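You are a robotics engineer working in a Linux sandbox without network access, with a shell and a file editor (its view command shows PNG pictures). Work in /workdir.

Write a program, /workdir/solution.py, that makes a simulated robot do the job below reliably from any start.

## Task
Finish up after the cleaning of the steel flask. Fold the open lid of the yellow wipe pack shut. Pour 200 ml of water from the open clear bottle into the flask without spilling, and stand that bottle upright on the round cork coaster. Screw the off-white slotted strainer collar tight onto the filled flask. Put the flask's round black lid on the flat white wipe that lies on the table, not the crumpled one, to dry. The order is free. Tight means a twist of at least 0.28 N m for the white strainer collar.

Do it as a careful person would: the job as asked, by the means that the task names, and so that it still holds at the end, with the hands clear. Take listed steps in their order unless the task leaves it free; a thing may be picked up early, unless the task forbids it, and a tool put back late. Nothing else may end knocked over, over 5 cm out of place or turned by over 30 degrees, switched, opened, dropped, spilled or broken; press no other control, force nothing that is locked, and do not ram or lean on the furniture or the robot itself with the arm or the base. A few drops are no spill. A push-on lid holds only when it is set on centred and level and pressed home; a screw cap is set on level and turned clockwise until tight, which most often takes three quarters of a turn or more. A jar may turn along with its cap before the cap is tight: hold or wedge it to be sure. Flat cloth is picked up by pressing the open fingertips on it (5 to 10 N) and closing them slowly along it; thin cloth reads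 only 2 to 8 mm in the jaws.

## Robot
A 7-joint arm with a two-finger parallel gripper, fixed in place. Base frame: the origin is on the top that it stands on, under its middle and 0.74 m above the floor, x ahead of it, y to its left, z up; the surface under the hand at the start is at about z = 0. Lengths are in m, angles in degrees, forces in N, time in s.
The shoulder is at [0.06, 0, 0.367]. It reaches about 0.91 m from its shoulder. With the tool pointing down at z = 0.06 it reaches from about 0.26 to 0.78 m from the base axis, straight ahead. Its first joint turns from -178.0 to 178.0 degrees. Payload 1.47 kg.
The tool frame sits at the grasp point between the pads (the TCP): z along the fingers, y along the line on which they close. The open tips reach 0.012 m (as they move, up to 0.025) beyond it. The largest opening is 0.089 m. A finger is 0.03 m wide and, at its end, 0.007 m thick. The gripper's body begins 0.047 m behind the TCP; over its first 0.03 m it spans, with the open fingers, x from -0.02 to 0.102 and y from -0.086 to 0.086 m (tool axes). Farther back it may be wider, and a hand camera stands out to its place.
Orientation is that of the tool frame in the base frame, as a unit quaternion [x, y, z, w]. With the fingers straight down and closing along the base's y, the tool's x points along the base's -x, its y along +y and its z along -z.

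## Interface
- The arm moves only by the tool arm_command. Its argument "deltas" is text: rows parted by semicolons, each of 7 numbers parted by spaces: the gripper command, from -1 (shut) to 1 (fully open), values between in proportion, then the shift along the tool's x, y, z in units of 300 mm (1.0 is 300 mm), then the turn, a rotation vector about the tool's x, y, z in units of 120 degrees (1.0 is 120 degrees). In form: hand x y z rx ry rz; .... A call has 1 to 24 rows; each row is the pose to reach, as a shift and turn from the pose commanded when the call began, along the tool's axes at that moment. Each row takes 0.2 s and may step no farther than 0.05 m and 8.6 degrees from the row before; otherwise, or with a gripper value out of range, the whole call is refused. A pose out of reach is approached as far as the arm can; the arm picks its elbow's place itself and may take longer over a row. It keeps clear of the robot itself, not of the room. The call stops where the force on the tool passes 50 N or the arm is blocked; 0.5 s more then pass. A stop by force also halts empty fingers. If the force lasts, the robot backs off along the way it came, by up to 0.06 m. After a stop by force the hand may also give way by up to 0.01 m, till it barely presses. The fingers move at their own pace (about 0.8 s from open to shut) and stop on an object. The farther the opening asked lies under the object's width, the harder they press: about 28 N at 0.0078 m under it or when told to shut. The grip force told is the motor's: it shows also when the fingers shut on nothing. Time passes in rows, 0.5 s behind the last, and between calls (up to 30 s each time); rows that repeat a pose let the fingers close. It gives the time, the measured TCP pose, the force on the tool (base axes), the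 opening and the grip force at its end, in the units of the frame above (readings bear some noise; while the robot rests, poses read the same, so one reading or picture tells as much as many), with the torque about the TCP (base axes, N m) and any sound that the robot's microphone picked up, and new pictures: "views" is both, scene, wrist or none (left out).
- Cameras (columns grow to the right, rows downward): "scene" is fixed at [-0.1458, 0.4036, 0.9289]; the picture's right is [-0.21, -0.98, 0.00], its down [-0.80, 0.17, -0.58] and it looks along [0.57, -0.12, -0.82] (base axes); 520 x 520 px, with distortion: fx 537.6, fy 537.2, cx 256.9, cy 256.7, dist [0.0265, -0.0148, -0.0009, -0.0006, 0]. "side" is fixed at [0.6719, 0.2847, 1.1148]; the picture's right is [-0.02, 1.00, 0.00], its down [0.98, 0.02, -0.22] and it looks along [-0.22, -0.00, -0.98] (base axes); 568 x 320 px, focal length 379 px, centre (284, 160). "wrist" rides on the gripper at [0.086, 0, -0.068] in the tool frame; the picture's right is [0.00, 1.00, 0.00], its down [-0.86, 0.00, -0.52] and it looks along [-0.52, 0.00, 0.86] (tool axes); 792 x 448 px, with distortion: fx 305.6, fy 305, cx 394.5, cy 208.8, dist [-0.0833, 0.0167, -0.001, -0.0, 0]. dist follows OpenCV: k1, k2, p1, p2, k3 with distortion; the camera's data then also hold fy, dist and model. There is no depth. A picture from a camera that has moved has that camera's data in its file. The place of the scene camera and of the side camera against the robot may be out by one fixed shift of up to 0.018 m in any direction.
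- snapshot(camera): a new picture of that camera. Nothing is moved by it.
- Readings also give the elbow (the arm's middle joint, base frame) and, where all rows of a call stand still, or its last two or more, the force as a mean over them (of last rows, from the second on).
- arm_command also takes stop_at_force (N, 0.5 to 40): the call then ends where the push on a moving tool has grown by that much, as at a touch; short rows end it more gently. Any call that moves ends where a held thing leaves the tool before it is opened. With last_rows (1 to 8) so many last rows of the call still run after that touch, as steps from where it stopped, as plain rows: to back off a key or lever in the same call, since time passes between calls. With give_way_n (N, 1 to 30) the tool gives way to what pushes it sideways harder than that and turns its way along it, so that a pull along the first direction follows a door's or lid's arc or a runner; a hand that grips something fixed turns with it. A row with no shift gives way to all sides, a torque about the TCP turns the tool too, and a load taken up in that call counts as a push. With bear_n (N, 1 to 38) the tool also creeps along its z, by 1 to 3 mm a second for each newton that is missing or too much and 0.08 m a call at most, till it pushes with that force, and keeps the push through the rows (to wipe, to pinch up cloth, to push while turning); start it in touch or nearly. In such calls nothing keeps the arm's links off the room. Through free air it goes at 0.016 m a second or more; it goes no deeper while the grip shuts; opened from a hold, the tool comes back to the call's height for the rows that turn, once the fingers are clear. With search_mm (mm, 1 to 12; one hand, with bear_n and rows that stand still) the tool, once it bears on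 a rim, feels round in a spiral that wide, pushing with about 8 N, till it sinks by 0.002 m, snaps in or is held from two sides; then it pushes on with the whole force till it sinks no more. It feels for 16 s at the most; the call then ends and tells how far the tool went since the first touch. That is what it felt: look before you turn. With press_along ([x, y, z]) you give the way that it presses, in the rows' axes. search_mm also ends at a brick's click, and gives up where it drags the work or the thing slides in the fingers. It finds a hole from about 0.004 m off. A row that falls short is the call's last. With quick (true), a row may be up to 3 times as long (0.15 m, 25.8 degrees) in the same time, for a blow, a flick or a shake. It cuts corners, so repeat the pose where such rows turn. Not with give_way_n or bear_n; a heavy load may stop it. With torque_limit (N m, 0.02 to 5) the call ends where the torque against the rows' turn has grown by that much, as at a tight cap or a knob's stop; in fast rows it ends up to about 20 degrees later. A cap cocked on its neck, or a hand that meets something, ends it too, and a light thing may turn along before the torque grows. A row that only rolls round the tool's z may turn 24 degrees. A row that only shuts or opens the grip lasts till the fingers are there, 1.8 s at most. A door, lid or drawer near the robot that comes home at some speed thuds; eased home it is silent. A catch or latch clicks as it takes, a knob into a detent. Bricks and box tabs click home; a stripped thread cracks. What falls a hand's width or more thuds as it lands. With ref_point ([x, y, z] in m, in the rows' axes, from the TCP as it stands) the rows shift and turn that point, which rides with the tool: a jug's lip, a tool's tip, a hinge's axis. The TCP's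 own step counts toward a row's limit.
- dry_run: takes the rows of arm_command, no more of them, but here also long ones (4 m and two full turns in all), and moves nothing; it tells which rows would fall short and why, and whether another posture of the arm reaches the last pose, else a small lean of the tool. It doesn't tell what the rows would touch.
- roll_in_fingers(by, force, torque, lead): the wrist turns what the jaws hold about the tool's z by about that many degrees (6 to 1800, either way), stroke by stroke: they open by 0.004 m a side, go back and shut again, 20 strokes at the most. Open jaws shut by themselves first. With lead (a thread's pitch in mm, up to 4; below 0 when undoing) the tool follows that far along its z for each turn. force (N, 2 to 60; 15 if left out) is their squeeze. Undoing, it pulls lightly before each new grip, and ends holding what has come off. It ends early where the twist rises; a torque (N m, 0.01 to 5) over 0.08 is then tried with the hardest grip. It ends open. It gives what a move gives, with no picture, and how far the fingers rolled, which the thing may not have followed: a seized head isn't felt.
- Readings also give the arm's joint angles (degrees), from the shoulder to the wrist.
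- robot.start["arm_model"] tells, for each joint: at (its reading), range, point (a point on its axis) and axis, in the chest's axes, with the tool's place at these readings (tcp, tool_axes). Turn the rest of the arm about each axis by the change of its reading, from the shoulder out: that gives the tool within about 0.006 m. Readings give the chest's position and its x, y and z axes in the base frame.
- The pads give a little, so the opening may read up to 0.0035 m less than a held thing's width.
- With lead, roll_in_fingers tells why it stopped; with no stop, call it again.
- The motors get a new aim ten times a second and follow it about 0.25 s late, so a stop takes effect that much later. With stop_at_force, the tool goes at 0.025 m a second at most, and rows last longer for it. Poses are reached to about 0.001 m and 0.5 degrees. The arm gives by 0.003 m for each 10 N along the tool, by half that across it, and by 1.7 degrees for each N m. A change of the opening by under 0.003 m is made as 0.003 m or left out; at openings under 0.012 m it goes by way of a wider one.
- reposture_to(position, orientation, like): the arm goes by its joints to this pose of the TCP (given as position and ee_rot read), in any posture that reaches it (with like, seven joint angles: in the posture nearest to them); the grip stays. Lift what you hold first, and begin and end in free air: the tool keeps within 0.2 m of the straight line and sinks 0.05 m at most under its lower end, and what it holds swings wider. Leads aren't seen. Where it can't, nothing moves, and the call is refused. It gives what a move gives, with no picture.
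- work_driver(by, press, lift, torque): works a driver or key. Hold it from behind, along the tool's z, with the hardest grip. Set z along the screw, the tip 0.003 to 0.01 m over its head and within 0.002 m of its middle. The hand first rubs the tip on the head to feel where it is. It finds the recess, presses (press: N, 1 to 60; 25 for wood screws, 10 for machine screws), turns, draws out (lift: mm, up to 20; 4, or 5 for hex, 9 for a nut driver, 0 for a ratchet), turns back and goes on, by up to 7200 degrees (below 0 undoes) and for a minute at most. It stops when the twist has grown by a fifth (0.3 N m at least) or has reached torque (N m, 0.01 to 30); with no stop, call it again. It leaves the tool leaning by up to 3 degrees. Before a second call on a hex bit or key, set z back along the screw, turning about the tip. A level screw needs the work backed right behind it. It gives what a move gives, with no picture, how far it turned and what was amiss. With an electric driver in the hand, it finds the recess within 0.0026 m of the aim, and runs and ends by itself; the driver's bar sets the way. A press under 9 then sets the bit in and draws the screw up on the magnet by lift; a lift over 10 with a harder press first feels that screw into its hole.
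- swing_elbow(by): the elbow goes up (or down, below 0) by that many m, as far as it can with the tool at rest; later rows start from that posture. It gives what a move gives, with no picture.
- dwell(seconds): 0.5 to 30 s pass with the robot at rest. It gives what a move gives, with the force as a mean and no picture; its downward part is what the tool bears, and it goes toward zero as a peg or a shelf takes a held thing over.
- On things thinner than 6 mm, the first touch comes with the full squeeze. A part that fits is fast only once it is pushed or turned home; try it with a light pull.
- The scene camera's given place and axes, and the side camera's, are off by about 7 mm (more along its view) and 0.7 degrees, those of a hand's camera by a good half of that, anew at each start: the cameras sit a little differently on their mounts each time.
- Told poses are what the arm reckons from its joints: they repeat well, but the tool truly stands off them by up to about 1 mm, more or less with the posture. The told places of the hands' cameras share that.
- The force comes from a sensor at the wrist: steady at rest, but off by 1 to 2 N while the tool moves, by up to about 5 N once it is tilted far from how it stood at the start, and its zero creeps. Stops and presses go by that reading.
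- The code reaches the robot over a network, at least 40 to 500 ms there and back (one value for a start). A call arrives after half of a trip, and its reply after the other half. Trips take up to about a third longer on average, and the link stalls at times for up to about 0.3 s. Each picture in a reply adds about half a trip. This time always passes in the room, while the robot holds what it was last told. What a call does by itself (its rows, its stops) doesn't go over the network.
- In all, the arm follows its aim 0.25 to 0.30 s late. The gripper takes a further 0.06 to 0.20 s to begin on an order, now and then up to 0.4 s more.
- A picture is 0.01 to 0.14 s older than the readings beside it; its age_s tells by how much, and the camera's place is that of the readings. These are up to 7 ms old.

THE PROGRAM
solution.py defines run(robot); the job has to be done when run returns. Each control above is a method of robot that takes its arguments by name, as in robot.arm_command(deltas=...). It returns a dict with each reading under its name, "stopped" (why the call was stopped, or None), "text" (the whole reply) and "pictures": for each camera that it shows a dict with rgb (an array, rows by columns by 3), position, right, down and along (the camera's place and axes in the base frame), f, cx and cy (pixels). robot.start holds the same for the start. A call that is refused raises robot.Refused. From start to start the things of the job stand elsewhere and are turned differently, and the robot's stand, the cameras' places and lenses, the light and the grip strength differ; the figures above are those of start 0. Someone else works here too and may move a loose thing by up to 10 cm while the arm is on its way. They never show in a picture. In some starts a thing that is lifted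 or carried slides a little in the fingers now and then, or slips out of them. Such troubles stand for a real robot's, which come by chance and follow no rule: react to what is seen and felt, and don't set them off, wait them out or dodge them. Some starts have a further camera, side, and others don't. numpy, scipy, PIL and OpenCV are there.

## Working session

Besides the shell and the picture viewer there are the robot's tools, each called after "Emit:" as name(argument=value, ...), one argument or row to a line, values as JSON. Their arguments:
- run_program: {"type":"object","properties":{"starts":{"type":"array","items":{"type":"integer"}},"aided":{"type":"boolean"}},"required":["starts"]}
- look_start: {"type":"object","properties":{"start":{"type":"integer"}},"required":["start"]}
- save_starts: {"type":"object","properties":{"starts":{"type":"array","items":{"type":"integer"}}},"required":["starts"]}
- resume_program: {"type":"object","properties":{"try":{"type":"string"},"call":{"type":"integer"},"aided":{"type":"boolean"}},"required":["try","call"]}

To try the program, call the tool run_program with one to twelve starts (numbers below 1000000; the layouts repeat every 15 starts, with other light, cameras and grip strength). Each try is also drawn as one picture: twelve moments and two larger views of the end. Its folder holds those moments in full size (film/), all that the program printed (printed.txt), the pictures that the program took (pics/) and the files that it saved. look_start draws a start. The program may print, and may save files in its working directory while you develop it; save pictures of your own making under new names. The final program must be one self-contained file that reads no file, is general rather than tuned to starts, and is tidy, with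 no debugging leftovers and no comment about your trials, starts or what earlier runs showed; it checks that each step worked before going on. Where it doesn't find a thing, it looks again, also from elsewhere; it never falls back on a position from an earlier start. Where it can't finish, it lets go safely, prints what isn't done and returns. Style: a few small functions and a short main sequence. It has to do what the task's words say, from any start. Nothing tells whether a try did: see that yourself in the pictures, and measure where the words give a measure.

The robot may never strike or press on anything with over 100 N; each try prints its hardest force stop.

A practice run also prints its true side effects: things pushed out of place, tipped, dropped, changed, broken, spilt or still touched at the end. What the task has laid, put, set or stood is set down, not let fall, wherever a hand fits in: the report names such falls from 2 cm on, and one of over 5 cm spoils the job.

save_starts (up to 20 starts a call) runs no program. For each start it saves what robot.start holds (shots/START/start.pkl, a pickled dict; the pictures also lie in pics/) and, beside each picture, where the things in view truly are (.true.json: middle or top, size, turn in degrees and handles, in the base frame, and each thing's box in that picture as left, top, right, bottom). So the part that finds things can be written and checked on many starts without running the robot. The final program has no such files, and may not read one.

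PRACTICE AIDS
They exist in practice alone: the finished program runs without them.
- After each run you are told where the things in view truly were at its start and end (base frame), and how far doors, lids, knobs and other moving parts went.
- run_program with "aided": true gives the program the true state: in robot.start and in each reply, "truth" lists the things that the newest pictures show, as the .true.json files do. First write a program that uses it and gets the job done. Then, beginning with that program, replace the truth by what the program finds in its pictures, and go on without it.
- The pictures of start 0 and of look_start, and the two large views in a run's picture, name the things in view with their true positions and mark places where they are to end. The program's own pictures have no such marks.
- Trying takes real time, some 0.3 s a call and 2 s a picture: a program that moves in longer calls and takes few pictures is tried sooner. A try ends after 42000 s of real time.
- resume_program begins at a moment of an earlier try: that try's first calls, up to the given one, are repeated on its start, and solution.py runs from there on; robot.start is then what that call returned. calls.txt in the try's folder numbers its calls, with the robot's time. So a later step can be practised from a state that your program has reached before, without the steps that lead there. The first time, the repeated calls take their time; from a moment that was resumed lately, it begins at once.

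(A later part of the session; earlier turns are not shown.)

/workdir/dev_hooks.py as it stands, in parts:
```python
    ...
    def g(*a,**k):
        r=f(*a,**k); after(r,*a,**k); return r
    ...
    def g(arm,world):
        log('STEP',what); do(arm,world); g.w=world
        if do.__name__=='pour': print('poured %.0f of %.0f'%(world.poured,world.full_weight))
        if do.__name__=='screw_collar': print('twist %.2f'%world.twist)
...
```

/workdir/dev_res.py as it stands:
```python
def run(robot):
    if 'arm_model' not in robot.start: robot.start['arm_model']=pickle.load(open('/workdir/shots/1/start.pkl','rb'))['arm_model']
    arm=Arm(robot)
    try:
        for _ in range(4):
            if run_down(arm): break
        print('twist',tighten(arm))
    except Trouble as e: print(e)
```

```bash
cd /workdir && cat p6_*.py dev_hooks.py
```

```text
from p5_find import *
# ---------------------------------------------------------------- planning the moves

SAFE, CLEARANCE, TRIES = 0.40, 0.022, 1000
BOTTLE_HEIGHT, BOTTLE_LIP, FLASK_HEIGHT, COASTER_HEIGHT = 0.179, 0.016, 0.213, 0.006
COLLAR_SEAT, THREAD_DEPTH, PALM_ON_COLLAR = 0.202, 0.005, 0.193
DOSE, ENOUGH, TIGHT = 200.0, 190.0, 0.3
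# Grams that the bottle still weighs after it has poured at a tilt.
WEIGHT_LEFT_AT_TILT = ((68, 98), (82, 96), (104, 94), (156, 90), (220, 86),
                       (289, 82), (358, 78), (419, 74), (460, 70), (507, 62))
# Where the camera goes from the middle of the things (ahead, aside), its roll, and how far ahead it is aimed.
LOOKOUTS = ((-0.15, 0.06, -90, -0.22), (-0.06, 0.16, -50, -0.02), (-0.18, 0.0, 0, 0.0),
            (0.05, 0.0, 0, 0.0), (-0.06, -0.16, 50, -0.02), (-0.15, -0.06, 90, -0.22))
# How a thing is taken: the grasp point's height, its width there, and the tool's pitches, best first.
Grasp = namedtuple("Grasp", "thing height width pitches")
BY_WAIST = Grasp("bottle", 0.097, 0.065, (16, 22, 11, 28))
BY_SHOULDER = Grasp("bottle", 0.116, 0.066, (36, 28, 20))
BY_NECK = Grasp("bottle", 0.179, 0.0355, (90, 65, 45, 32, 20))
LID = Grasp("lid", 0.02, 0.072, (90, 86, 82, 77, 70, 60))
COLLAR = Grasp("collar", 0.027, 0.063, (90, 80, 70, 60))
FLASK = Grasp("flask", 0.16, 0.063, (20, 32, 10))


def looking(arm, world, middle, ahead, aside, roll, aimed):
    """Plans for one view of the things from above."""
    frame, nearer = shift(*middle[:2], world.top) @ spin(Z, bearing(middle)), np.linspace(-0.1, 0.25, 200)
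    eye = frame @ shift(ahead - nearer, aside, 0.5)
    along = (frame @ (aimed, 0, 0.08, 1) - eye[:, :, 3])[:, :3]
    right = np.cross(along, (frame @ spin(Z, roll))[:3, 0])
    axes = np.stack([right, np.cross(along, right), along], -1)
    eye[:, :3, :3] = axes / np.linalg.norm(axes, axis=1, keepdims=True)
    goal = eye @ np.linalg.inv(EYE)
    plans = Plans(arm.model, world, arm.model.postures(goal), nearer=nearer).go("look", goal, FULL_OPEN)
    plans["cost"] += 10 * np.abs(plans["nearer"]) + 0.2 * np.abs(plans["q"][:, [1, 2, 4]]).sum(1)
    return plans


def drawn_in(poses, by):
    """The poses moved toward the robot."""
    toward = spin(Z, bearing(poses[:, :3, 3]))[:, :3, 0] * -by[:, None]
    return shift(*toward.T) @ poses


def nudged(plans, poses, by):
    """The poses moved sideways at random, mostly by little."""
    return shift(*RNG.uniform(-by, by, (2, len(plans))) * plans.draw(0, 1)) @ poses


def leaving(plans, *skip, labels=("away", "clear", "up"), back=0.06):
    """Go on by backing off along the fingers and rising in two stages."""
    plans.go(labels[0], plans["pose"] @ shift(z=-back), FULL_OPEN, skip=skip).branch(TRIES // 2)
    raised = shift(z=plans.draw(0.02, 0.14)) @ plans["pose"]
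    plans.go(labels[1], nudged(plans, raised, 0.08), FULL_OPEN).branch(TRIES // 2)
    rise = np.maximum(0.02, plans.world.top + SAFE - plans.draw(0, 0.08) - plans["pose"][:, 2, 3])
    up = drawn_in(shift(z=rise) @ plans["pose"], plans.draw(0, 0.25)) @ spin(Y, plans.draw(-10, 35))
    return plans.go(labels[2], nudged(plans, up, 0.15), FULL_OPEN)


def reaching(arm, world, goal, name, /, **notes):
    """Plans that come down to the goals at a thing; the way is sought backward from them."""
    plans = Plans(arm.model, world, arm.model.postures(goal), **notes).go("goal", goal, FULL_OPEN, skip=[name])
    leaving(plans, name, labels=("before", "over", "high"))
    plans["first_q"], plans["cost"] = plans["q"], np.zeros(len(plans))
    plans.go("over", plans["over"], FULL_OPEN).go("before", plans["before"], FULL_OPEN)
    return plans.go("goal", plans["goal"], FULL_OPEN, skip=[name])


def grasping(arm, world, grasp, pitch):
    """Plans that take a thing from any side and lift it off; "hold" is the thing's pose in the tool frame."""
    foot = shift(*world[grasp.thing][:3, 3])
    heading = bearing(foot[:3, 3]) + RNG.uniform(-1, 1, TRIES) * (60 + pitch)
    lowest = 0.004 + finger_tip(grasp.width) * np.sin(np.radians(pitch)) + 0.015 * np.cos(np.radians(pitch))
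    pose = foot @ shift(z=max(grasp.height, lowest)) @ aim(heading, pitch) @ shift(z=-0.006 * (pitch < 40))
    plans = reaching(arm, world, pose, grasp.thing, heading=heading, hold=np.linalg.inv(pose) @ foot @ spin(Z, heading))
    plans.branch(TRIES)
    return plans.go("off", shift(z=CLEARANCE) @ plans["goal"], grasp.width, skip=[grasp.thing])


def carrying(arm, world, grasp, spot, pitch):
    """Take a thing to a spot, the lower the better; the collar stops short of it, where the camera sees the flask."""
    plans, load = grasping(arm, world, grasp, pitch), dict(width=grasp.width, load=grasp.thing)
    onto, short = ("flask", 0.05) if grasp is COLLAR else (None, 0.0)
    plans["cost"] += 0.03 * abs(pitch - grasp.pitches[0]) + 1.5 * (grasp is BY_NECK)
    lean = spin(Y, plans.draw(0, 30) * plans.draw(0, 1) * (grasp in (LID, COLLAR)))
    plans.go("lifted", nudged(plans, shift(z=plans.draw(-0.12, 0.24).clip(0)) @ plans["off"], 0.2) @ lean, **load)
    plans.keep(np.resize(np.arange(len(plans)), 2 * TRIES))
    place = shift(*spot) @ spin(Z, bearing(spot) + plans.draw(-1, 1) * plans.draw(0, 60 + pitch))
    plans["rise"] = CLEARANCE + plans.draw(-0.15, 0.2).clip(0) * plans.draw(0, 1)
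    plans["down"] = place @ np.linalg.inv(plans["hold"])
    plans["above"] = shift(z=plans["rise"]) @ plans["down"]
    higher = plans.draw(-short, short).clip(short / 2)
    plans["peek"] = shift(*(place[:, :3, 0] * -short).T) @ shift(z=higher) @ plans["above"]
    via = between(plans["lifted"], plans["peek"], 0.5)
    via[:, 2, 3] = np.maximum(plans["lifted"][:, 2, 3], plans["peek"][:, 2, 3])
    plans["cost"] += 15 * (via[:, 2, 3] - plans["down"][:, 2, 3] - CLEARANCE)
    plans.go("via", nudged(plans, via, 0.25), **load).go("peek", plans["peek"], **load)
    plans.go("above", plans["above"], **load).go("down", plans["down"], skip=[onto], **load)
    plans.grasp, plans.spot, plans.world = grasp, spot, copy(world)
    plans.world.at = {**world.at, grasp.thing: shift(*spot)}
    return leaving(plans, grasp.thing, onto)


def pouring_pose(flask, way, twist, tilt):
    """The bottle's pose when it is tilted toward way, with its lip over the flask's mouth."""
    above = np.interp(tilt, [0, 45, 55, 70, 80, 90], [0.215, 0.165, 0.05, 0.017, 0.011, 0.008])
    short = np.interp(tilt, [0, 45, 55, 70], [0.06, 0.03, 0.022, 0.006])
    lip = shift(*flask[:3, 3]) @ spin(Z, way) @ shift(-short, 0, FLASK_HEIGHT + above)
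    return lip @ spin(Y, tilt) @ shift(-BOTTLE_LIP, 0, -BOTTLE_HEIGHT) @ spin(Z, twist)


def pouring(arm, world, pitch):
    """The bottle is tilted sideways, so that its weight can't turn it between the pads, and is then put back."""
    plans, load = grasping(arm, world, BY_WAIST, pitch), dict(width=BY_WAIST.width, load="bottle")
    lifted = nudged(plans, shift(z=plans.draw(0.195, 0.21)) @ plans["off"], 0.08)
    plans.go("lifted", lifted, **load).branch(TRIES)
    plans["twist"] = plans.draw(74, 84) * np.sign(plans.draw(-1, 1))
    plans["way"] = plans["heading"] + plans.draw(-120, 120) - plans["twist"]
    for tilt in (0, 45, 55, 70, 98, 70, 55, 45, 0):
        bottle = pouring_pose(world["flask"], plans["way"], plans["twist"], tilt)
        plans.go("tilted", bottle @ np.linalg.inv(plans["hold"]), onto="flask", **load)
    for label in ("lifted", "off", "goal"):
        plans.go(label, plans[label], **load)
    return leaving(plans, "bottle")


def screwing(arm, world):
    """The open hand comes straight down over the collar till the palm lies on it."""
    foot = shift(*world["closed flask"][:3, 3])
    over_collar = foot @ shift(z=PALM_ON_COLLAR + 0.012) @ aim(bearing(foot[:3, 3]) + RNG.uniform(-30, 30, TRIES), 90.0)
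    plans = reaching(arm, world, over_collar, "closed flask")
    plans["cost"] += np.abs(plans["q"][:, [2, 4, 6]]).sum(1)
    return plans


def reached_from_above(model, spots, spare):
    """Whether the hand can work on a flask that stands at each spot, with some reach to spare."""
    farther = drawn_in(shift(*spots.T), np.full(len(spots), -spare))
    goal = np.repeat(farther @ shift(z=PALM_ON_COLLAR + 0.075) @ aim(bearing(spots), 90.0), 8, 0)
    move, turn = gap(model.forward(model.postures(goal))[0], goal)
    return (np.linalg.norm(move, axis=1) + 0.002 * np.linalg.norm(turn, axis=1) < 0.001).reshape(-1, 8).any(1)


def nearer_spots(model, world):
    """A few free spots for the flask that the hand reaches from above, nearest first."""
    spots = grid(world[world.flask()], 0.36, 0.02).reshape(-1, 3)
    free = np.minimum(world.distances(spots, [world.flask()]).min(1) - 0.03, world.lookup(world.to_clutter, spots))
    spots = spots[(free > 0.045) & (world.lookup(world.to_rim, spots) > 0.08)]
    spots = spots[reached_from_above(model, spots, 0.025)] if len(spots) else spots
    return spots[np.argsort(np.linalg.norm(spots - world[world.flask()][:3, 3], axis=1))[:12:3]]


def fingertip_path(pack, angle):
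    """Where the shut fingertips go to fold the flap down: behind it, round the hinge, and over its catch."""
    behind = FLAP_LENGTH * np.cos(np.radians(max(angle, 120))) - 0.026
    start = flap_pose(pack, 0.0) @ shift(behind, 0, 0.032 - 0.015 * (angle > 130))
    arc = [shift(z=0.004) @ flap_pose(pack, turn) @ shift(0.052 if turn == 20 else 0.046)
           for turn in range(120, 10, -20)]
    return [shift(*pose[:3, 3]) for pose in [start] + arc]


def folding(arm, world):
    """Plans that lead the fingertips along their path, with the hand as upright as the arm allows."""
    path = fingertip_path(world["pack"], world.flap)
    heading, pitch = bearing(path[0][:3, 3]) + RNG.uniform(-120, 120, TRIES), RNG.uniform(55, 90, TRIES)
    hand = aim(heading, pitch) @ shift(z=-finger_tip(0.0))
    plans = reaching(arm, world, shift(z=0.045) @ path[0] @ hand, "pack", hand=hand, pitch=pitch)
    plans["cost"] += (90 - plans["pitch"]) * 0.1
    for tip in path + [shift(z=-0.02) @ path[-1]]:
        plans.go("tip", tip @ plans["hand"], 0.0, skip=["pack"])
    return leaving(plans, "pack")
import sys,time,pickle,traceback
np.set_printoptions(suppress=True,precision=3,linewidth=200)
LOG=open('log.txt','w'); ARM=[None]; CLOSE=[]; T0=time.time()
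def log(*a):
    print('%5.0f'%(ARM[0].reply['t'] if ARM[0] else 0),'#%d'%N[0],*a,file=LOG,flush=True)
N=[0]
def wrap(name,after,owner=None):
    f=getattr(owner,name) if owner else globals()[name]
    def g(*a,**k):
        r=f(*a,**k); after(r,*a,**k); return r
    if owner: setattr(owner,name,g)
    else: globals()[name]=g
def _read(r,arm,reply):
    ARM[0]=arm; N[0]+=1
    if reply.get('heard') or (reply.get('stopped') and 'as was asked' not in reply['stopped']) or 'short' in reply.get('text',''): log('  reply',reply.get('heard'),reply.get('stopped'),'F',arm.force,'w',arm.width,('SHORT '+reply['text'][max(0,reply['text'].index('short')-100):][:260].replace('\n',' ')) if 'short' in reply.get('text','') else '')
wrap('read',_read,Arm)
def _view(r,arm): N[0]+=1; r.n=N[0]; r.tool=arm.pose
wrap('view',_view,Arm)
def _fr(r,views,name,foot,reach,cell,*a,**k):
    if not k.get('circles') and cell!=0.0007: log('  find',name,len(views),'reach',reach,'score %.2f'%r[1],r[0][:3,3],'d',((r[0]-foot)[:3,3]*1e3).round(1) if reach<.1 else '')
wrap('find_round',_fr)
wrap('find_pack',lambda r,views,near,reach,turns: log('  pack',len(views),'%.2f'%r[1],r[0][:3,3],((r[0]-near)[:3,3]*1e3).round(1)) if reach<.05 else 0)
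_confirm=confirm
def confirm(view,world,name):
    CLOSE.append(dict(kind='confirm',view=view,name=name,pose=world.at.get(name))); return _confirm(view,world,name)
_held=find_held
def find_held(view,name,pose):
    CLOSE.append(dict(kind='slide',view=copy(view),name=name,pose=pose)); CLOSE[-1]['view'].clear=view.clear.copy()
    r,sc=_held(view,name,pose); m,t=gap(np.eye(4),np.linalg.inv(pose)@r); top=(np.linalg.inv(pose)@r@(0,0,PROFILES[name][0][0],1))[:3]-(0,0,PROFILES[name][0][0])
    log('  slide',name,'foot',(m*1e3).round(1),'top',(top*1e3).round(1),'swing %.1f'%t[1],'score %.2f'%sc,'tilt %.2f'%np.degrees(np.arccos(r[2,2].clip(-1,1)))); HOLD[0]=np.linalg.inv(ARM[0].pose)@r; return r,sc
HOLD=[None]
_rest=Arm.rest
def rest(arm,seconds):
    r=_rest(arm,seconds)
    if seconds==5.0:
        log('  pour end: tilt by hold %.2f'%np.degrees(np.arccos((arm.pose@HOLD[0])[2,2])),'T',arm.torque,'F',arm.force)
    return r
Arm.rest=rest
wrap('take_bearings',lambda r,arm,w: (log('top %.4f'%w.top,'middle',w.middle,'mount',gap(np.eye(4),arm.mount)),pickle.dump(arm.mount,open('mount.pkl','wb'))))
def _seek(r,w,views):
    log('seen',{n:w.at[n][:2,3].round(4).tolist() for n in sorted(w.seen)},'flap',w.flap,'views',[v.n for v in views],'real %.0f'%(time.time()-T0))
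    cv2.imwrite('map%04d.png'%N[0],np.uint8((w.to_rim>0)*100+(w.to_clutter==0)*155-w.wipe*50)[::-1,::-1])
wrap('seek_all',_seek)
wrap('weigh',lambda r,arm: log('WEIGHT %.1f'%r))
_tip=tip_bottle
def tip_bottle(arm,world,plan,weight,left):
    log('TIP from %.1f to %.1f tilt %.2f'%(weight,left,np.interp(left,*np.transpose(WEIGHT_LEFT_AT_TILT))),'twist %.0f'%plan['twist']); return _tip(arm,world,plan,weight,left)
def _begin(r,arm,world,plans):
    if 'look' not in r: log('plan n',len(plans),'cost %.1f'%r['cost'],'pitch %.0f'%np.degrees(np.arcsin(-r['goal'][2,2].clip(-1,1))),'h %.2f'%(r['via']-r['down'])[2,3] if 'via' in r else '','q',np.degrees(r['first_q']).round(),'real %.0f'%(time.time()-T0))
wrap('begin',_begin,Arm)
wrap('take',lambda r,arm,g,h: log('  took',g.thing,'w',arm.width,'ff',arm.reply['finger_force']) if h>.02 else 0)
_go=Arm.go
def go(arm,*goals,**k):
    try: _go(arm,*goals,**k)
    finally:
        if arm.held_width and abs(arm.width/arm.held_width-1)>.012: log('  WIDTH',arm.held_width,'->',arm.width)
Arm.go=go
wrap('touch_down',lambda r,arm,pose: log('  touch',r,'dz %.1f'%((arm.pose-pose)[2,3]*1e3),'z %.4f'%arm.pose[2,3],'F',arm.force))
wrap('step',lambda r,p,load,turn=0,**k: log('   press',load,turn,'j7 %.0f'%np.degrees(p.arm.q[6]),p.arm.pose[:3,3].round(4).tolist(),'F',(p.arm.force-p.zero_force).round(1),'T',(p.arm.torque-p.zero_torque).round(2),'tilt',(np.degrees(p.arm.pose[:2,2])).round(1),'STOP' if p.arm.reply['stopped'] else ''),Press)
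wrap('tighten',lambda r,*a: log('TWIST %.2f'%r))
_letgo=let_go
def let_go(arm,world):
    log('TROUBLE',sys.exc_info()[1],[f.name+':'+str(f.lineno) for f in traceback.extract_tb(sys.exc_info()[2])[2:]]); _letgo(arm,world)
def _step(what,do):
    def g(arm,world):
        log('STEP',what); do(arm,world); g.w=world
        if do.__name__=='pour': print('poured %.0f of %.0f'%(world.poured,world.full_weight))
        if do.__name__=='screw_collar': print('twist %.2f'%world.twist)
    return g
STEPS=tuple((w,_step(w,d),c) for w,d,c in STEPS)
_run=run
def run(robot):
    try: _run(robot)
    finally:
        log('END real %.0f'%(time.time()-T0))
        for c in CLOSE: c['view']=dict(vars(c['view']),clear=c['view'].clear>0)
        pickle.dump(CLOSE,open('close.pkl','wb'))
```

```bash
cd /workdir && cat runs/033_start106/log.txt | head -120; ls runs/033_start106 runs/032_start106; sed -n 595,665p runs/032_start106/calls.txt | cut -c1-200
```

```text
  956 #4   touch True dz 0.6 z 0.4610 F [0.2 0.6 0.6]
  958 #5    press 18.0 0 j7 -149 [0.4949, 0.2833, 0.4611] F [ 0.7  0.4 10.8] T [-0.13  0.15  0.01] tilt [0.5 0.2] 
  959 #6    press 18.0 0 j7 -149 [0.4945, 0.283, 0.4612] F [ 0.6  0.7 17.6] T [-0.18  0.27  0.01] tilt [0.7 0.4] 
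  960 #7    press 18.0 0 j7 -149 [0.4945, 0.2832, 0.4611] F [ 1.4  0.7 17.2] T [-0.11  0.08  0.01] tilt [0.5 0.2] 
  963 #8    press 18.0 24.0 j7 -125 [0.4954, 0.2833, 0.461] F [ 1.8  0.9 18.1] T [0.01 0.1  0.03] tilt [0.7 0.1] 
  965 #9    press 18.0 24.0 j7 -101 [0.4962, 0.2825, 0.4609] F [ 2.2 -0.6 17.8] T [-0.02 -0.02  0.06] tilt [1.  0.2] 
  967 #10    press 18.0 24.0 j7 -77 [0.4963, 0.2811, 0.4606] F [ 2.5 -1.4 16.9] T [-0.03 -0.02  0.04] tilt [1. 0.] 
  969 #11    press 18.0 24.0 j7 -53 [0.497, 0.2813, 0.4607] F [ 3.3 -1.6 17.9] T [-0.12 -0.14  0.06] tilt [ 1.  -0.3] 
  971 #12    press 18.0 24.0 j7 -30 [0.4977, 0.28, 0.4607] F [ 3.9 -2.1 17.7] T [-0.17 -0.15  0.05] tilt [ 1.2 -0.4] 
  973 #13    press 18.0 24.0 j7 -5 [0.4982, 0.2793, 0.4606] F [ 3.3 -2.6 18.2] T [-0.22 -0.04  0.06] tilt [ 1.4 -0.7] 
  974 #14    press 18.0 24.0 j7 18 [0.4985, 0.279, 0.4607] F [ 2.2 -3.4 18.4] T [-0.22  0.01  0.05] tilt [ 1.2 -0.5] 
  976 #15    press 18.0 24.0 j7 42 [0.4991, 0.2784, 0.4604] F [ 1.6 -3.8 18.7] T [-0.19  0.03  0.05] tilt [ 1.  -1.1] 
  978 #16    press 18.0 24.0 j7 66 [0.4988, 0.2776, 0.4602] F [ 0.6 -3.9 17.7] T [-0.21  0.07  0.05] tilt [ 0.8 -1.2] 
  980 #17    press 18.0 24.0 j7 90 [0.4985, 0.2769, 0.4598] F [-0.8 -3.9 17.8] T [-0.13  0.14  0.05] tilt [ 0.8 -1.4] 
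  981 #18    press 18.0 24.0 j7 114 [0.4977, 0.2767, 0.4596] F [-1.3 -3.7 17.9] T [-0.11  0.11  0.04] tilt [ 0.6 -1.3] 
  983 #19    press 18.0 24.0 j7 137 [0.4973, 0.2767, 0.4592] F [-1.8 -3.4 16.9] T [-0.1   0.16  0.03] tilt [ 0.3 -1.1] 
  984 #20    press 0.0 0 j7 137 [0.4982, 0.2774, 0.4593] F [-1.2 -1.6  7.2] T [-0.01  0.01  0.03] tilt [-0.2 -1.3] 
  986 #21    press 0.0 0 j7 137 [0.4989, 0.2783, 0.4595] F [-0.6 -0.6  1. ] T [ 0.04 -0.1   0.  ] tilt [-0.5 -1.4] 
  994 #25   touch True dz 1.8 z 0.4585 F [-0.2  0.   0.8]
  996 #26    press 18.0 0 j7 -147 [0.4975, 0.2787, 0.4583] F [ 1.6  2.1 10.4] T [ 0.13 -0.03 -0.01] tilt [ 0.  -1.1] 
  997 #27    press 18.0 0 j7 -147 [0.4973, 0.2792, 0.4581] F [ 2.3  2.8 16.9] T [ 0.23  0.09 -0.05] tilt [ 0.4 -0.7] 
  999 #28    press 18.0 0 j7 -147 [0.4976, 0.2795, 0.458] F [ 2.6  2.4 18.3] T [ 0.26  0.2  -0.03] tilt [ 0.5 -0.3] 
 1000 #29    press 18.0 0 j7 -148 [0.4982, 0.2798, 0.4578] F [ 2.4  2.4 17.4] T [ 0.18  0.13 -0.03] tilt [ 0.1 -0.2] 
 1002 #30    press 18.0 0 j7 -147 [0.4985, 0.28, 0.4577] F [ 2.2  1.7 18.5] T [ 0.24  0.23 -0.04] tilt [ 0.1 -0.1] 
 1003 #31    press 18.0 0 j7 -148 [0.4985, 0.28, 0.4577] F [ 1.9  1.8 17.2] T [ 0.    0.13 -0.01] tilt [0. 0.] 
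 1004 #32    press 18.0 0 j7 -148 [0.4985, 0.28, 0.4577] F [ 1.6  1.4 18.7] T [-0.02  0.15  0.  ] tilt [0. 0.] 
 1007 #33    press 18.0 24.0 j7 -124 [0.4997, 0.2789, 0.4574] F [ 1.2 -1.7 17.2] T [ 0.17 -0.06  0.02] tilt [-0.1 -0.1] 
 1009 #34    press 18.0 24.0 j7 -100 [0.4997, 0.278, 0.4573] F [-0.6 -3.2 18.7] T [-0.01 -0.02  0.01] tilt [-0.1  0. ] 
 1011 #35    press 18.0 24.0 j7 -77 [0.4987, 0.2778, 0.4571] F [-1.4 -3.1 17.6] T [-0.01  0.04  0.01] tilt [-0.2 -0.1] 
 1014 #36    press 18.0 24.0 j7 -53 [0.4984, 0.2773, 0.457] F [-1.3 -3.2 17.8] T [-0.01  0.    0.02] tilt [-0.5 -0.3] 
 1016 #37    press 18.0 24.0 j7 -29 [0.498, 0.2775, 0.457] F [-3.  -2.1 18.2] T [0.02 0.09 0.03] tilt [-0.8 -0.1] 
 1018 #38    press 18.0 24.0 j7 -5 [0.4958, 0.2796, 0.4568] F [-3.4  1.4 17.8] T [0.23 0.09 0.04] tilt [-0.8  0.1] 
 1020 #39    press 18.0 24.0 j7 19 [0.4983, 0.2795, 0.4565] F [ 2.5  3.2 16.5] T [ 0.14 -0.19  0.02] tilt [-0.1  0.5] 
 1023 #40    press 18.0 24.0 j7 42 [0.4973, 0.2784, 0.4563] F [-2.7 -1.3 18.8] T [-0.02 -0.13  0.04] tilt [-0.1  0.1] 
 1024 #41   reply None stopped in row 3: the torque grew by the amount asked; the commanded pose is now the measured one F [1.  0.3 0.8] w 0.089 
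 1024 #41    press 18.0 24.0 j7 48 [0.4971, 0.2785, 0.4563] F [0.7 0.1 0.8] T [0.01 0.01 0.02] tilt [0.  0.1] STOP
 1030 #45   touch True dz 3.8 z 0.4566 F [0.6 0.7 0.6]
 1031 #46    press 42.0 0 j7 0 [0.4966, 0.2777, 0.4564] F [ 1.5  0.3 10.4] T [0.03 0.06 0.  ] tilt [0.4 0.2] 
 1032 #47    press 42.0 0 j7 0 [0.4957, 0.2772, 0.4565] F [ 2.2  0.2 21.4] T [-0.09  0.21  0.02] tilt [0.8 0.4] 
 1034 #48    press 42.0 0 j7 0 [0.4952, 0.2768, 0.4565] F [ 2.7  1.1 32.1] T [-0.18  0.34  0.01] tilt [0.9 0.6] 
 1035 #49    press 42.0 0 j7 0 [0.4948, 0.2765, 0.4565] F [ 2.8  1.  40.8] T [-0.24  0.32  0.03] tilt [1.1 0.8] 
 1037 #50    press 42.0 0 j7 0 [0.4953, 0.2765, 0.4564] F [ 2.5  1.1 42.4] T [-0.27  0.37  0.01] tilt [1.  0.8] 
 1038 #51    press 42.0 0 j7 0 [0.4961, 0.2771, 0.4565] F [ 3.4  1.5 42. ] T [-0.15  0.29  0.01] tilt [0.7 0.4] 
 1040 #52    press 42.0 0 j7 0 [0.4967, 0.2774, 0.4562] F [ 3.8  1.5 41.8] T [-0.16  0.26  0.01] tilt [0.3 0.5] 
 1041 #53    press 42.0 0 j7 0 [0.4968, 0.2777, 0.4561] F [ 4.4  2.4 41.8] T [-0.04  0.29  0.  ] tilt [0.3 0.3] 
 1042 #54    press 42.0 0 j7 0 [0.4975, 0.2779, 0.456] F [ 2.9  1.8 42.3] T [-0.11  0.35 -0.01] tilt [0.2 0.2] 
 1044 #55    press 42.0 0 j7 0 [0.4975, 0.2779, 0.456] F [ 0.3  0.2 41.3] T [-0.13  0.04  0.  ] tilt [0.  0.3] 
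 1045 #56    press 42.0 2.0 j7 2 [0.4973, 0.2781, 0.456] F [-0.5 -1.3 42.3] T [0.09 0.06 0.23] tilt [0.1 0.1] 
 1047 #57    press 42.0 2.0 j7 4 [0.4972, 0.2783, 0.456] F [-1.5 -1.7 42.4] T [ 0.06 -0.19  0.31] tilt [0.1 0.1] 
 1048 #58    press 42.0 2.0 j7 6 [0.497, 0.2781, 0.456] F [ 2.6  1.4 41.1] T [0.04 0.13 0.28] tilt [-0.   0.1] 
 1049 #59    press 42.0 0 j7 6 [0.497, 0.2782, 0.456] F [-0.1 -0.8 42.6] T [-0.09  0.04  0.26] tilt [0.1 0.1] 
 1051 #60    press 42.0 2.0 j7 7 [0.497, 0.2785, 0.4563] F [-1.4 -0.3 42.2] T [-0.09 -0.17  0.37] tilt [0.1 0.1] 
 1052 #61    press 42.0 2.0 j7 10 [0.4969, 0.2786, 0.4563] F [-0.3  0.4 42.1] T [-0.12 -0.02  0.35] tilt [0.1 0.1] 
 1054 #62    press 42.0 2.0 j7 12 [0.4967, 0.2787, 0.4562] F [-0.2 -0.2 42.4] T [0.06 0.14 0.41] tilt [0.2 0. ] 
 1055 #63    press 0.0 0 j7 12 [0.4969, 0.279, 0.4564] F [-4.3 -1.8 31.7] T [ 0.29 -0.2   0.12] tilt [-0.1 -0. ] 
 1057 #64    press 0.0 0 j7 12 [0.4977, 0.2796, 0.4562] F [-2.2 -1.3 20.9] T [ 0.12 -0.31  0.06] tilt [-0.5 -0.1] 
 1058 #65    press 0.0 0 j7 12 [0.4993, 0.2799, 0.4568] F [-1.  -0.5 10.4] T [ 0.08 -0.25  0.  ] tilt [-1.  -0.3] 
 1060 #66    press 0.0 0 j7 12 [0.5008, 0.2798, 0.4571] F [-0.8 -0.1  2.3] T [ 0.11 -0.1   0.03] tilt [-1.8 -0.6] 
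 1061 #67    press 0.0 0 j7 12 [0.5008, 0.2799, 0.4573] F [-0.8 -0.2  0.7] T [ 0.04 -0.1   0.02] tilt [-1.9 -0.7] 
 1062 #68 TWIST 0.38
runs/032_start106:
calls.txt
film
film.png
pics
printed.txt
solution.py

runs/033_start106:
calls.txt
film
film.png
log.txt
printed.txt
solution.py
595 937.7 s reposture_to
596 939.7 s reposture_to
597 941.5 s arm_command
598 942.7 s arm_command
599 943.8 s dwell
600 943.9 s snapshot
601 947.0 s arm_command
602 949.5 s arm_command
603 951.1 s dwell
604 953.1 s arm_command
605 954.5 s arm_command
606 955.9 s arm_command
607 958.3 s arm_command
608 960.0 s arm_command
609 962.4 s arm_command
610 964.0 s arm_command
611 966.0 s arm_command
612 967.6 s arm_command
613 969.3 s arm_command
614 970.9 s arm_command
615 972.5 s arm_command
616 974.1 s arm_command
617 975.7 s arm_command
618 977.4 s arm_command
619 978.8 s arm_command
620 980.2 s arm_command
621 981.3 s arm_command
622 985.1 s arm_command
623 986.7 s dwell
624 988.7 s arm_command
625 990.1 s arm_command
626 991.5 s arm_command
627 992.9 s arm_command
628 995.4 s arm_command
629 997.8 s arm_command
630 999.4 s arm_command
631 1001.0 s arm_command
632 1003.0 s arm_command
633 1005.0 s arm_command
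634 1006.7 s arm_command
635 1008.3 s arm_command
636 1009.9 s arm_command
637 1011.5 s arm_command
638 1013.9 s arm_command
639 1015.5 s arm_command
640 1017.0 s arm_command
641 1018.4 s arm_command
642 1019.8 s arm_command
643 1020.8 s arm_command
644 1024.5 s arm_command
645 1026.0 s dwell
646 1028.7 s arm_command
647 1029.7 s arm_command
648 1030.7 s arm_command
649 1031.7 s arm_command
650 1033.3 s dwell
651 1034.5 s arm_command
652 1037.2 s arm_command
653 1039.5 s reposture_to
654 1041.5 s reposture_to
655 1043.4 s reposture_to
656 1045.4 s reposture_to
657 1046.4 s arm_command
658 1047.5 s dwell
659 1047.6 s snapshot
660 1049.4 s reposture_to
661 1050.4 s arm_command
662 1051.5 s dwell
663 1051.6 s snapshot
664 1053.6 s reposture_to
665 1058.2 s reposture_to
```

```bash
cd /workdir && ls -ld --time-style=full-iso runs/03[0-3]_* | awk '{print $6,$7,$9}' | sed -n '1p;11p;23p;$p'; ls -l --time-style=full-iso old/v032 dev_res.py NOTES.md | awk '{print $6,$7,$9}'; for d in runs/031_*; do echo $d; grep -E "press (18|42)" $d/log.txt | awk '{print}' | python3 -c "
import sys,re,numpy as np
rows=[]
for l in sys.stdin:
    m=re.search(r'press (\S+) (\S+) j7 (\S+) \[(.*?)\] F \[(.*?)\]',l)
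    if m: rows.append([float(m[1]),float(m[2]),float(m[3]),*map(float,m[4].split(',')),*map(float,m[5].split())])
r=np.array(rows)
a=r[(r[:,0]==18)&(r[:,1]>0)]; b=r[(r[:,0]==42)&(r[:,8]>35)]
f=np.hypot(a[:,6],a[:,7]); g=np.hypot(b[:,6],b[:,7])
print(' rundown n',len(a),'F med %.1f max %.1f'%(np.median(f),f.max()),'wander %.1f'%(1e3*np.ptp(a[:,3:5],axis=0).max()),'| tighten n',len(b),'F med %.1f max %.1f'%(np.median(g),g.max()), 'first',r[0,3:6],'last',r[-1,3:6])
"; done
```

```text
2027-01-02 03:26:47.771840269 runs/030_start68
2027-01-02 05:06:11.892091826 runs/031_start100
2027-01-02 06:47:29.848348184 runs/032_start104
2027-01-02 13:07:15.173309231 runs/033_start106
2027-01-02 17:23:37.127849343 NOTES.md
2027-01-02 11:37:37.142971075 dev_res.py
  
  
  
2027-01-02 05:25:42.182835474 p1_motion.py
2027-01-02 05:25:42.182877644 p2_plan.py
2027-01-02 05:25:42.182899114 p3_arm.py
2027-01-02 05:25:42.182916734 p4_see.py
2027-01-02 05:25:42.182938264 p5_find.py
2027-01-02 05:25:42.182960414 p6_moves.py
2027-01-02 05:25:42.182980074 p7_job.py
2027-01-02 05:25:42.183004404 solution.py
runs/031_start100
 rundown n 25 F med 3.0 max 4.3 wander 5.7 | tighten n 19 F med 2.5 max 7.6 first [0.503  0.3415 0.4634] last [0.5079 0.3436 0.4561]
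runs/031_start103
 rundown n 22 F med 1.3 max 3.3 wander 2.1 | tighten n 11 F med 1.8 max 5.9 first [0.5571 0.2028 0.1926] last [0.5574 0.2031 0.1857]
runs/031_start68
 rundown n 25 F med 2.2 max 4.0 wander 5.7 | tighten n 16 F med 2.9 max 5.9 first [0.4857 0.3287 0.4624] last [0.4906 0.3303 0.4555]
runs/031_start90
 rundown n 23 F med 2.3 max 3.5 wander 3.9 | tighten n 13 F med 1.6 max 7.7 first [0.5205 0.1889 0.1928] last [0.5173 0.1893 0.186 ]
runs/031_start91
 rundown n 23 F med 2.5 max 3.3 wander 4.9 | tighten n 12 F med 0.8 max 4.9 first [0.5014 0.286  0.4629] last [0.5039 0.2877 0.4562]
runs/031_start92
 rundown n 24 F med 2.8 max 4.0 wander 5.6 | tighten n 23 F med 2.8 max 5.5 first [ 0.5977 -0.1418  0.4628] last [ 0.6003 -0.1415  0.4558]
runs/031_start93
 rundown n 22 F med 2.0 max 4.0 wander 3.8 | tighten n 14 F med 1.6 max 4.7 first [0.6033 0.2427 0.1924] last [0.6006 0.2407 0.1854]
runs/031_start94
 rundown n 22 F med 1.4 max 2.6 wander 2.2 | tighten n 19 F med 1.8 max 5.7 first [0.506  0.1832 0.1923] last [0.5065 0.1831 0.1854]
runs/031_start95
 rundown n 23 F med 3.3 max 4.1 wander 7.2 | tighten n 12 F med 1.8 max 4.7 first [0.5768 0.2437 0.1931] last [0.5769 0.2411 0.1863]
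runs/031_start96
 rundown n 25 F med 3.4 max 4.4 wander 8.9 | tighten n 22 F med 2.5 max 4.4 first [0.5095 0.2847 0.4624] last [0.5149 0.2867 0.4555]
runs/031_start97
 rundown n 25 F med 3.3 max 4.3 wander 6.0 | tighten n 13 F med 1.6 max 6.5 first [ 0.6024 -0.0484  0.4627] last [ 0.6066 -0.0527  0.4559]
runs/031_start99
 rundown n 25 F med 2.3 max 3.6 wander 3.7 | tighten n 22 F med 2.5 max 6.0 first [ 0.5298 -0.262   0.4632] last [ 0.5312 -0.2661  0.4563]
```

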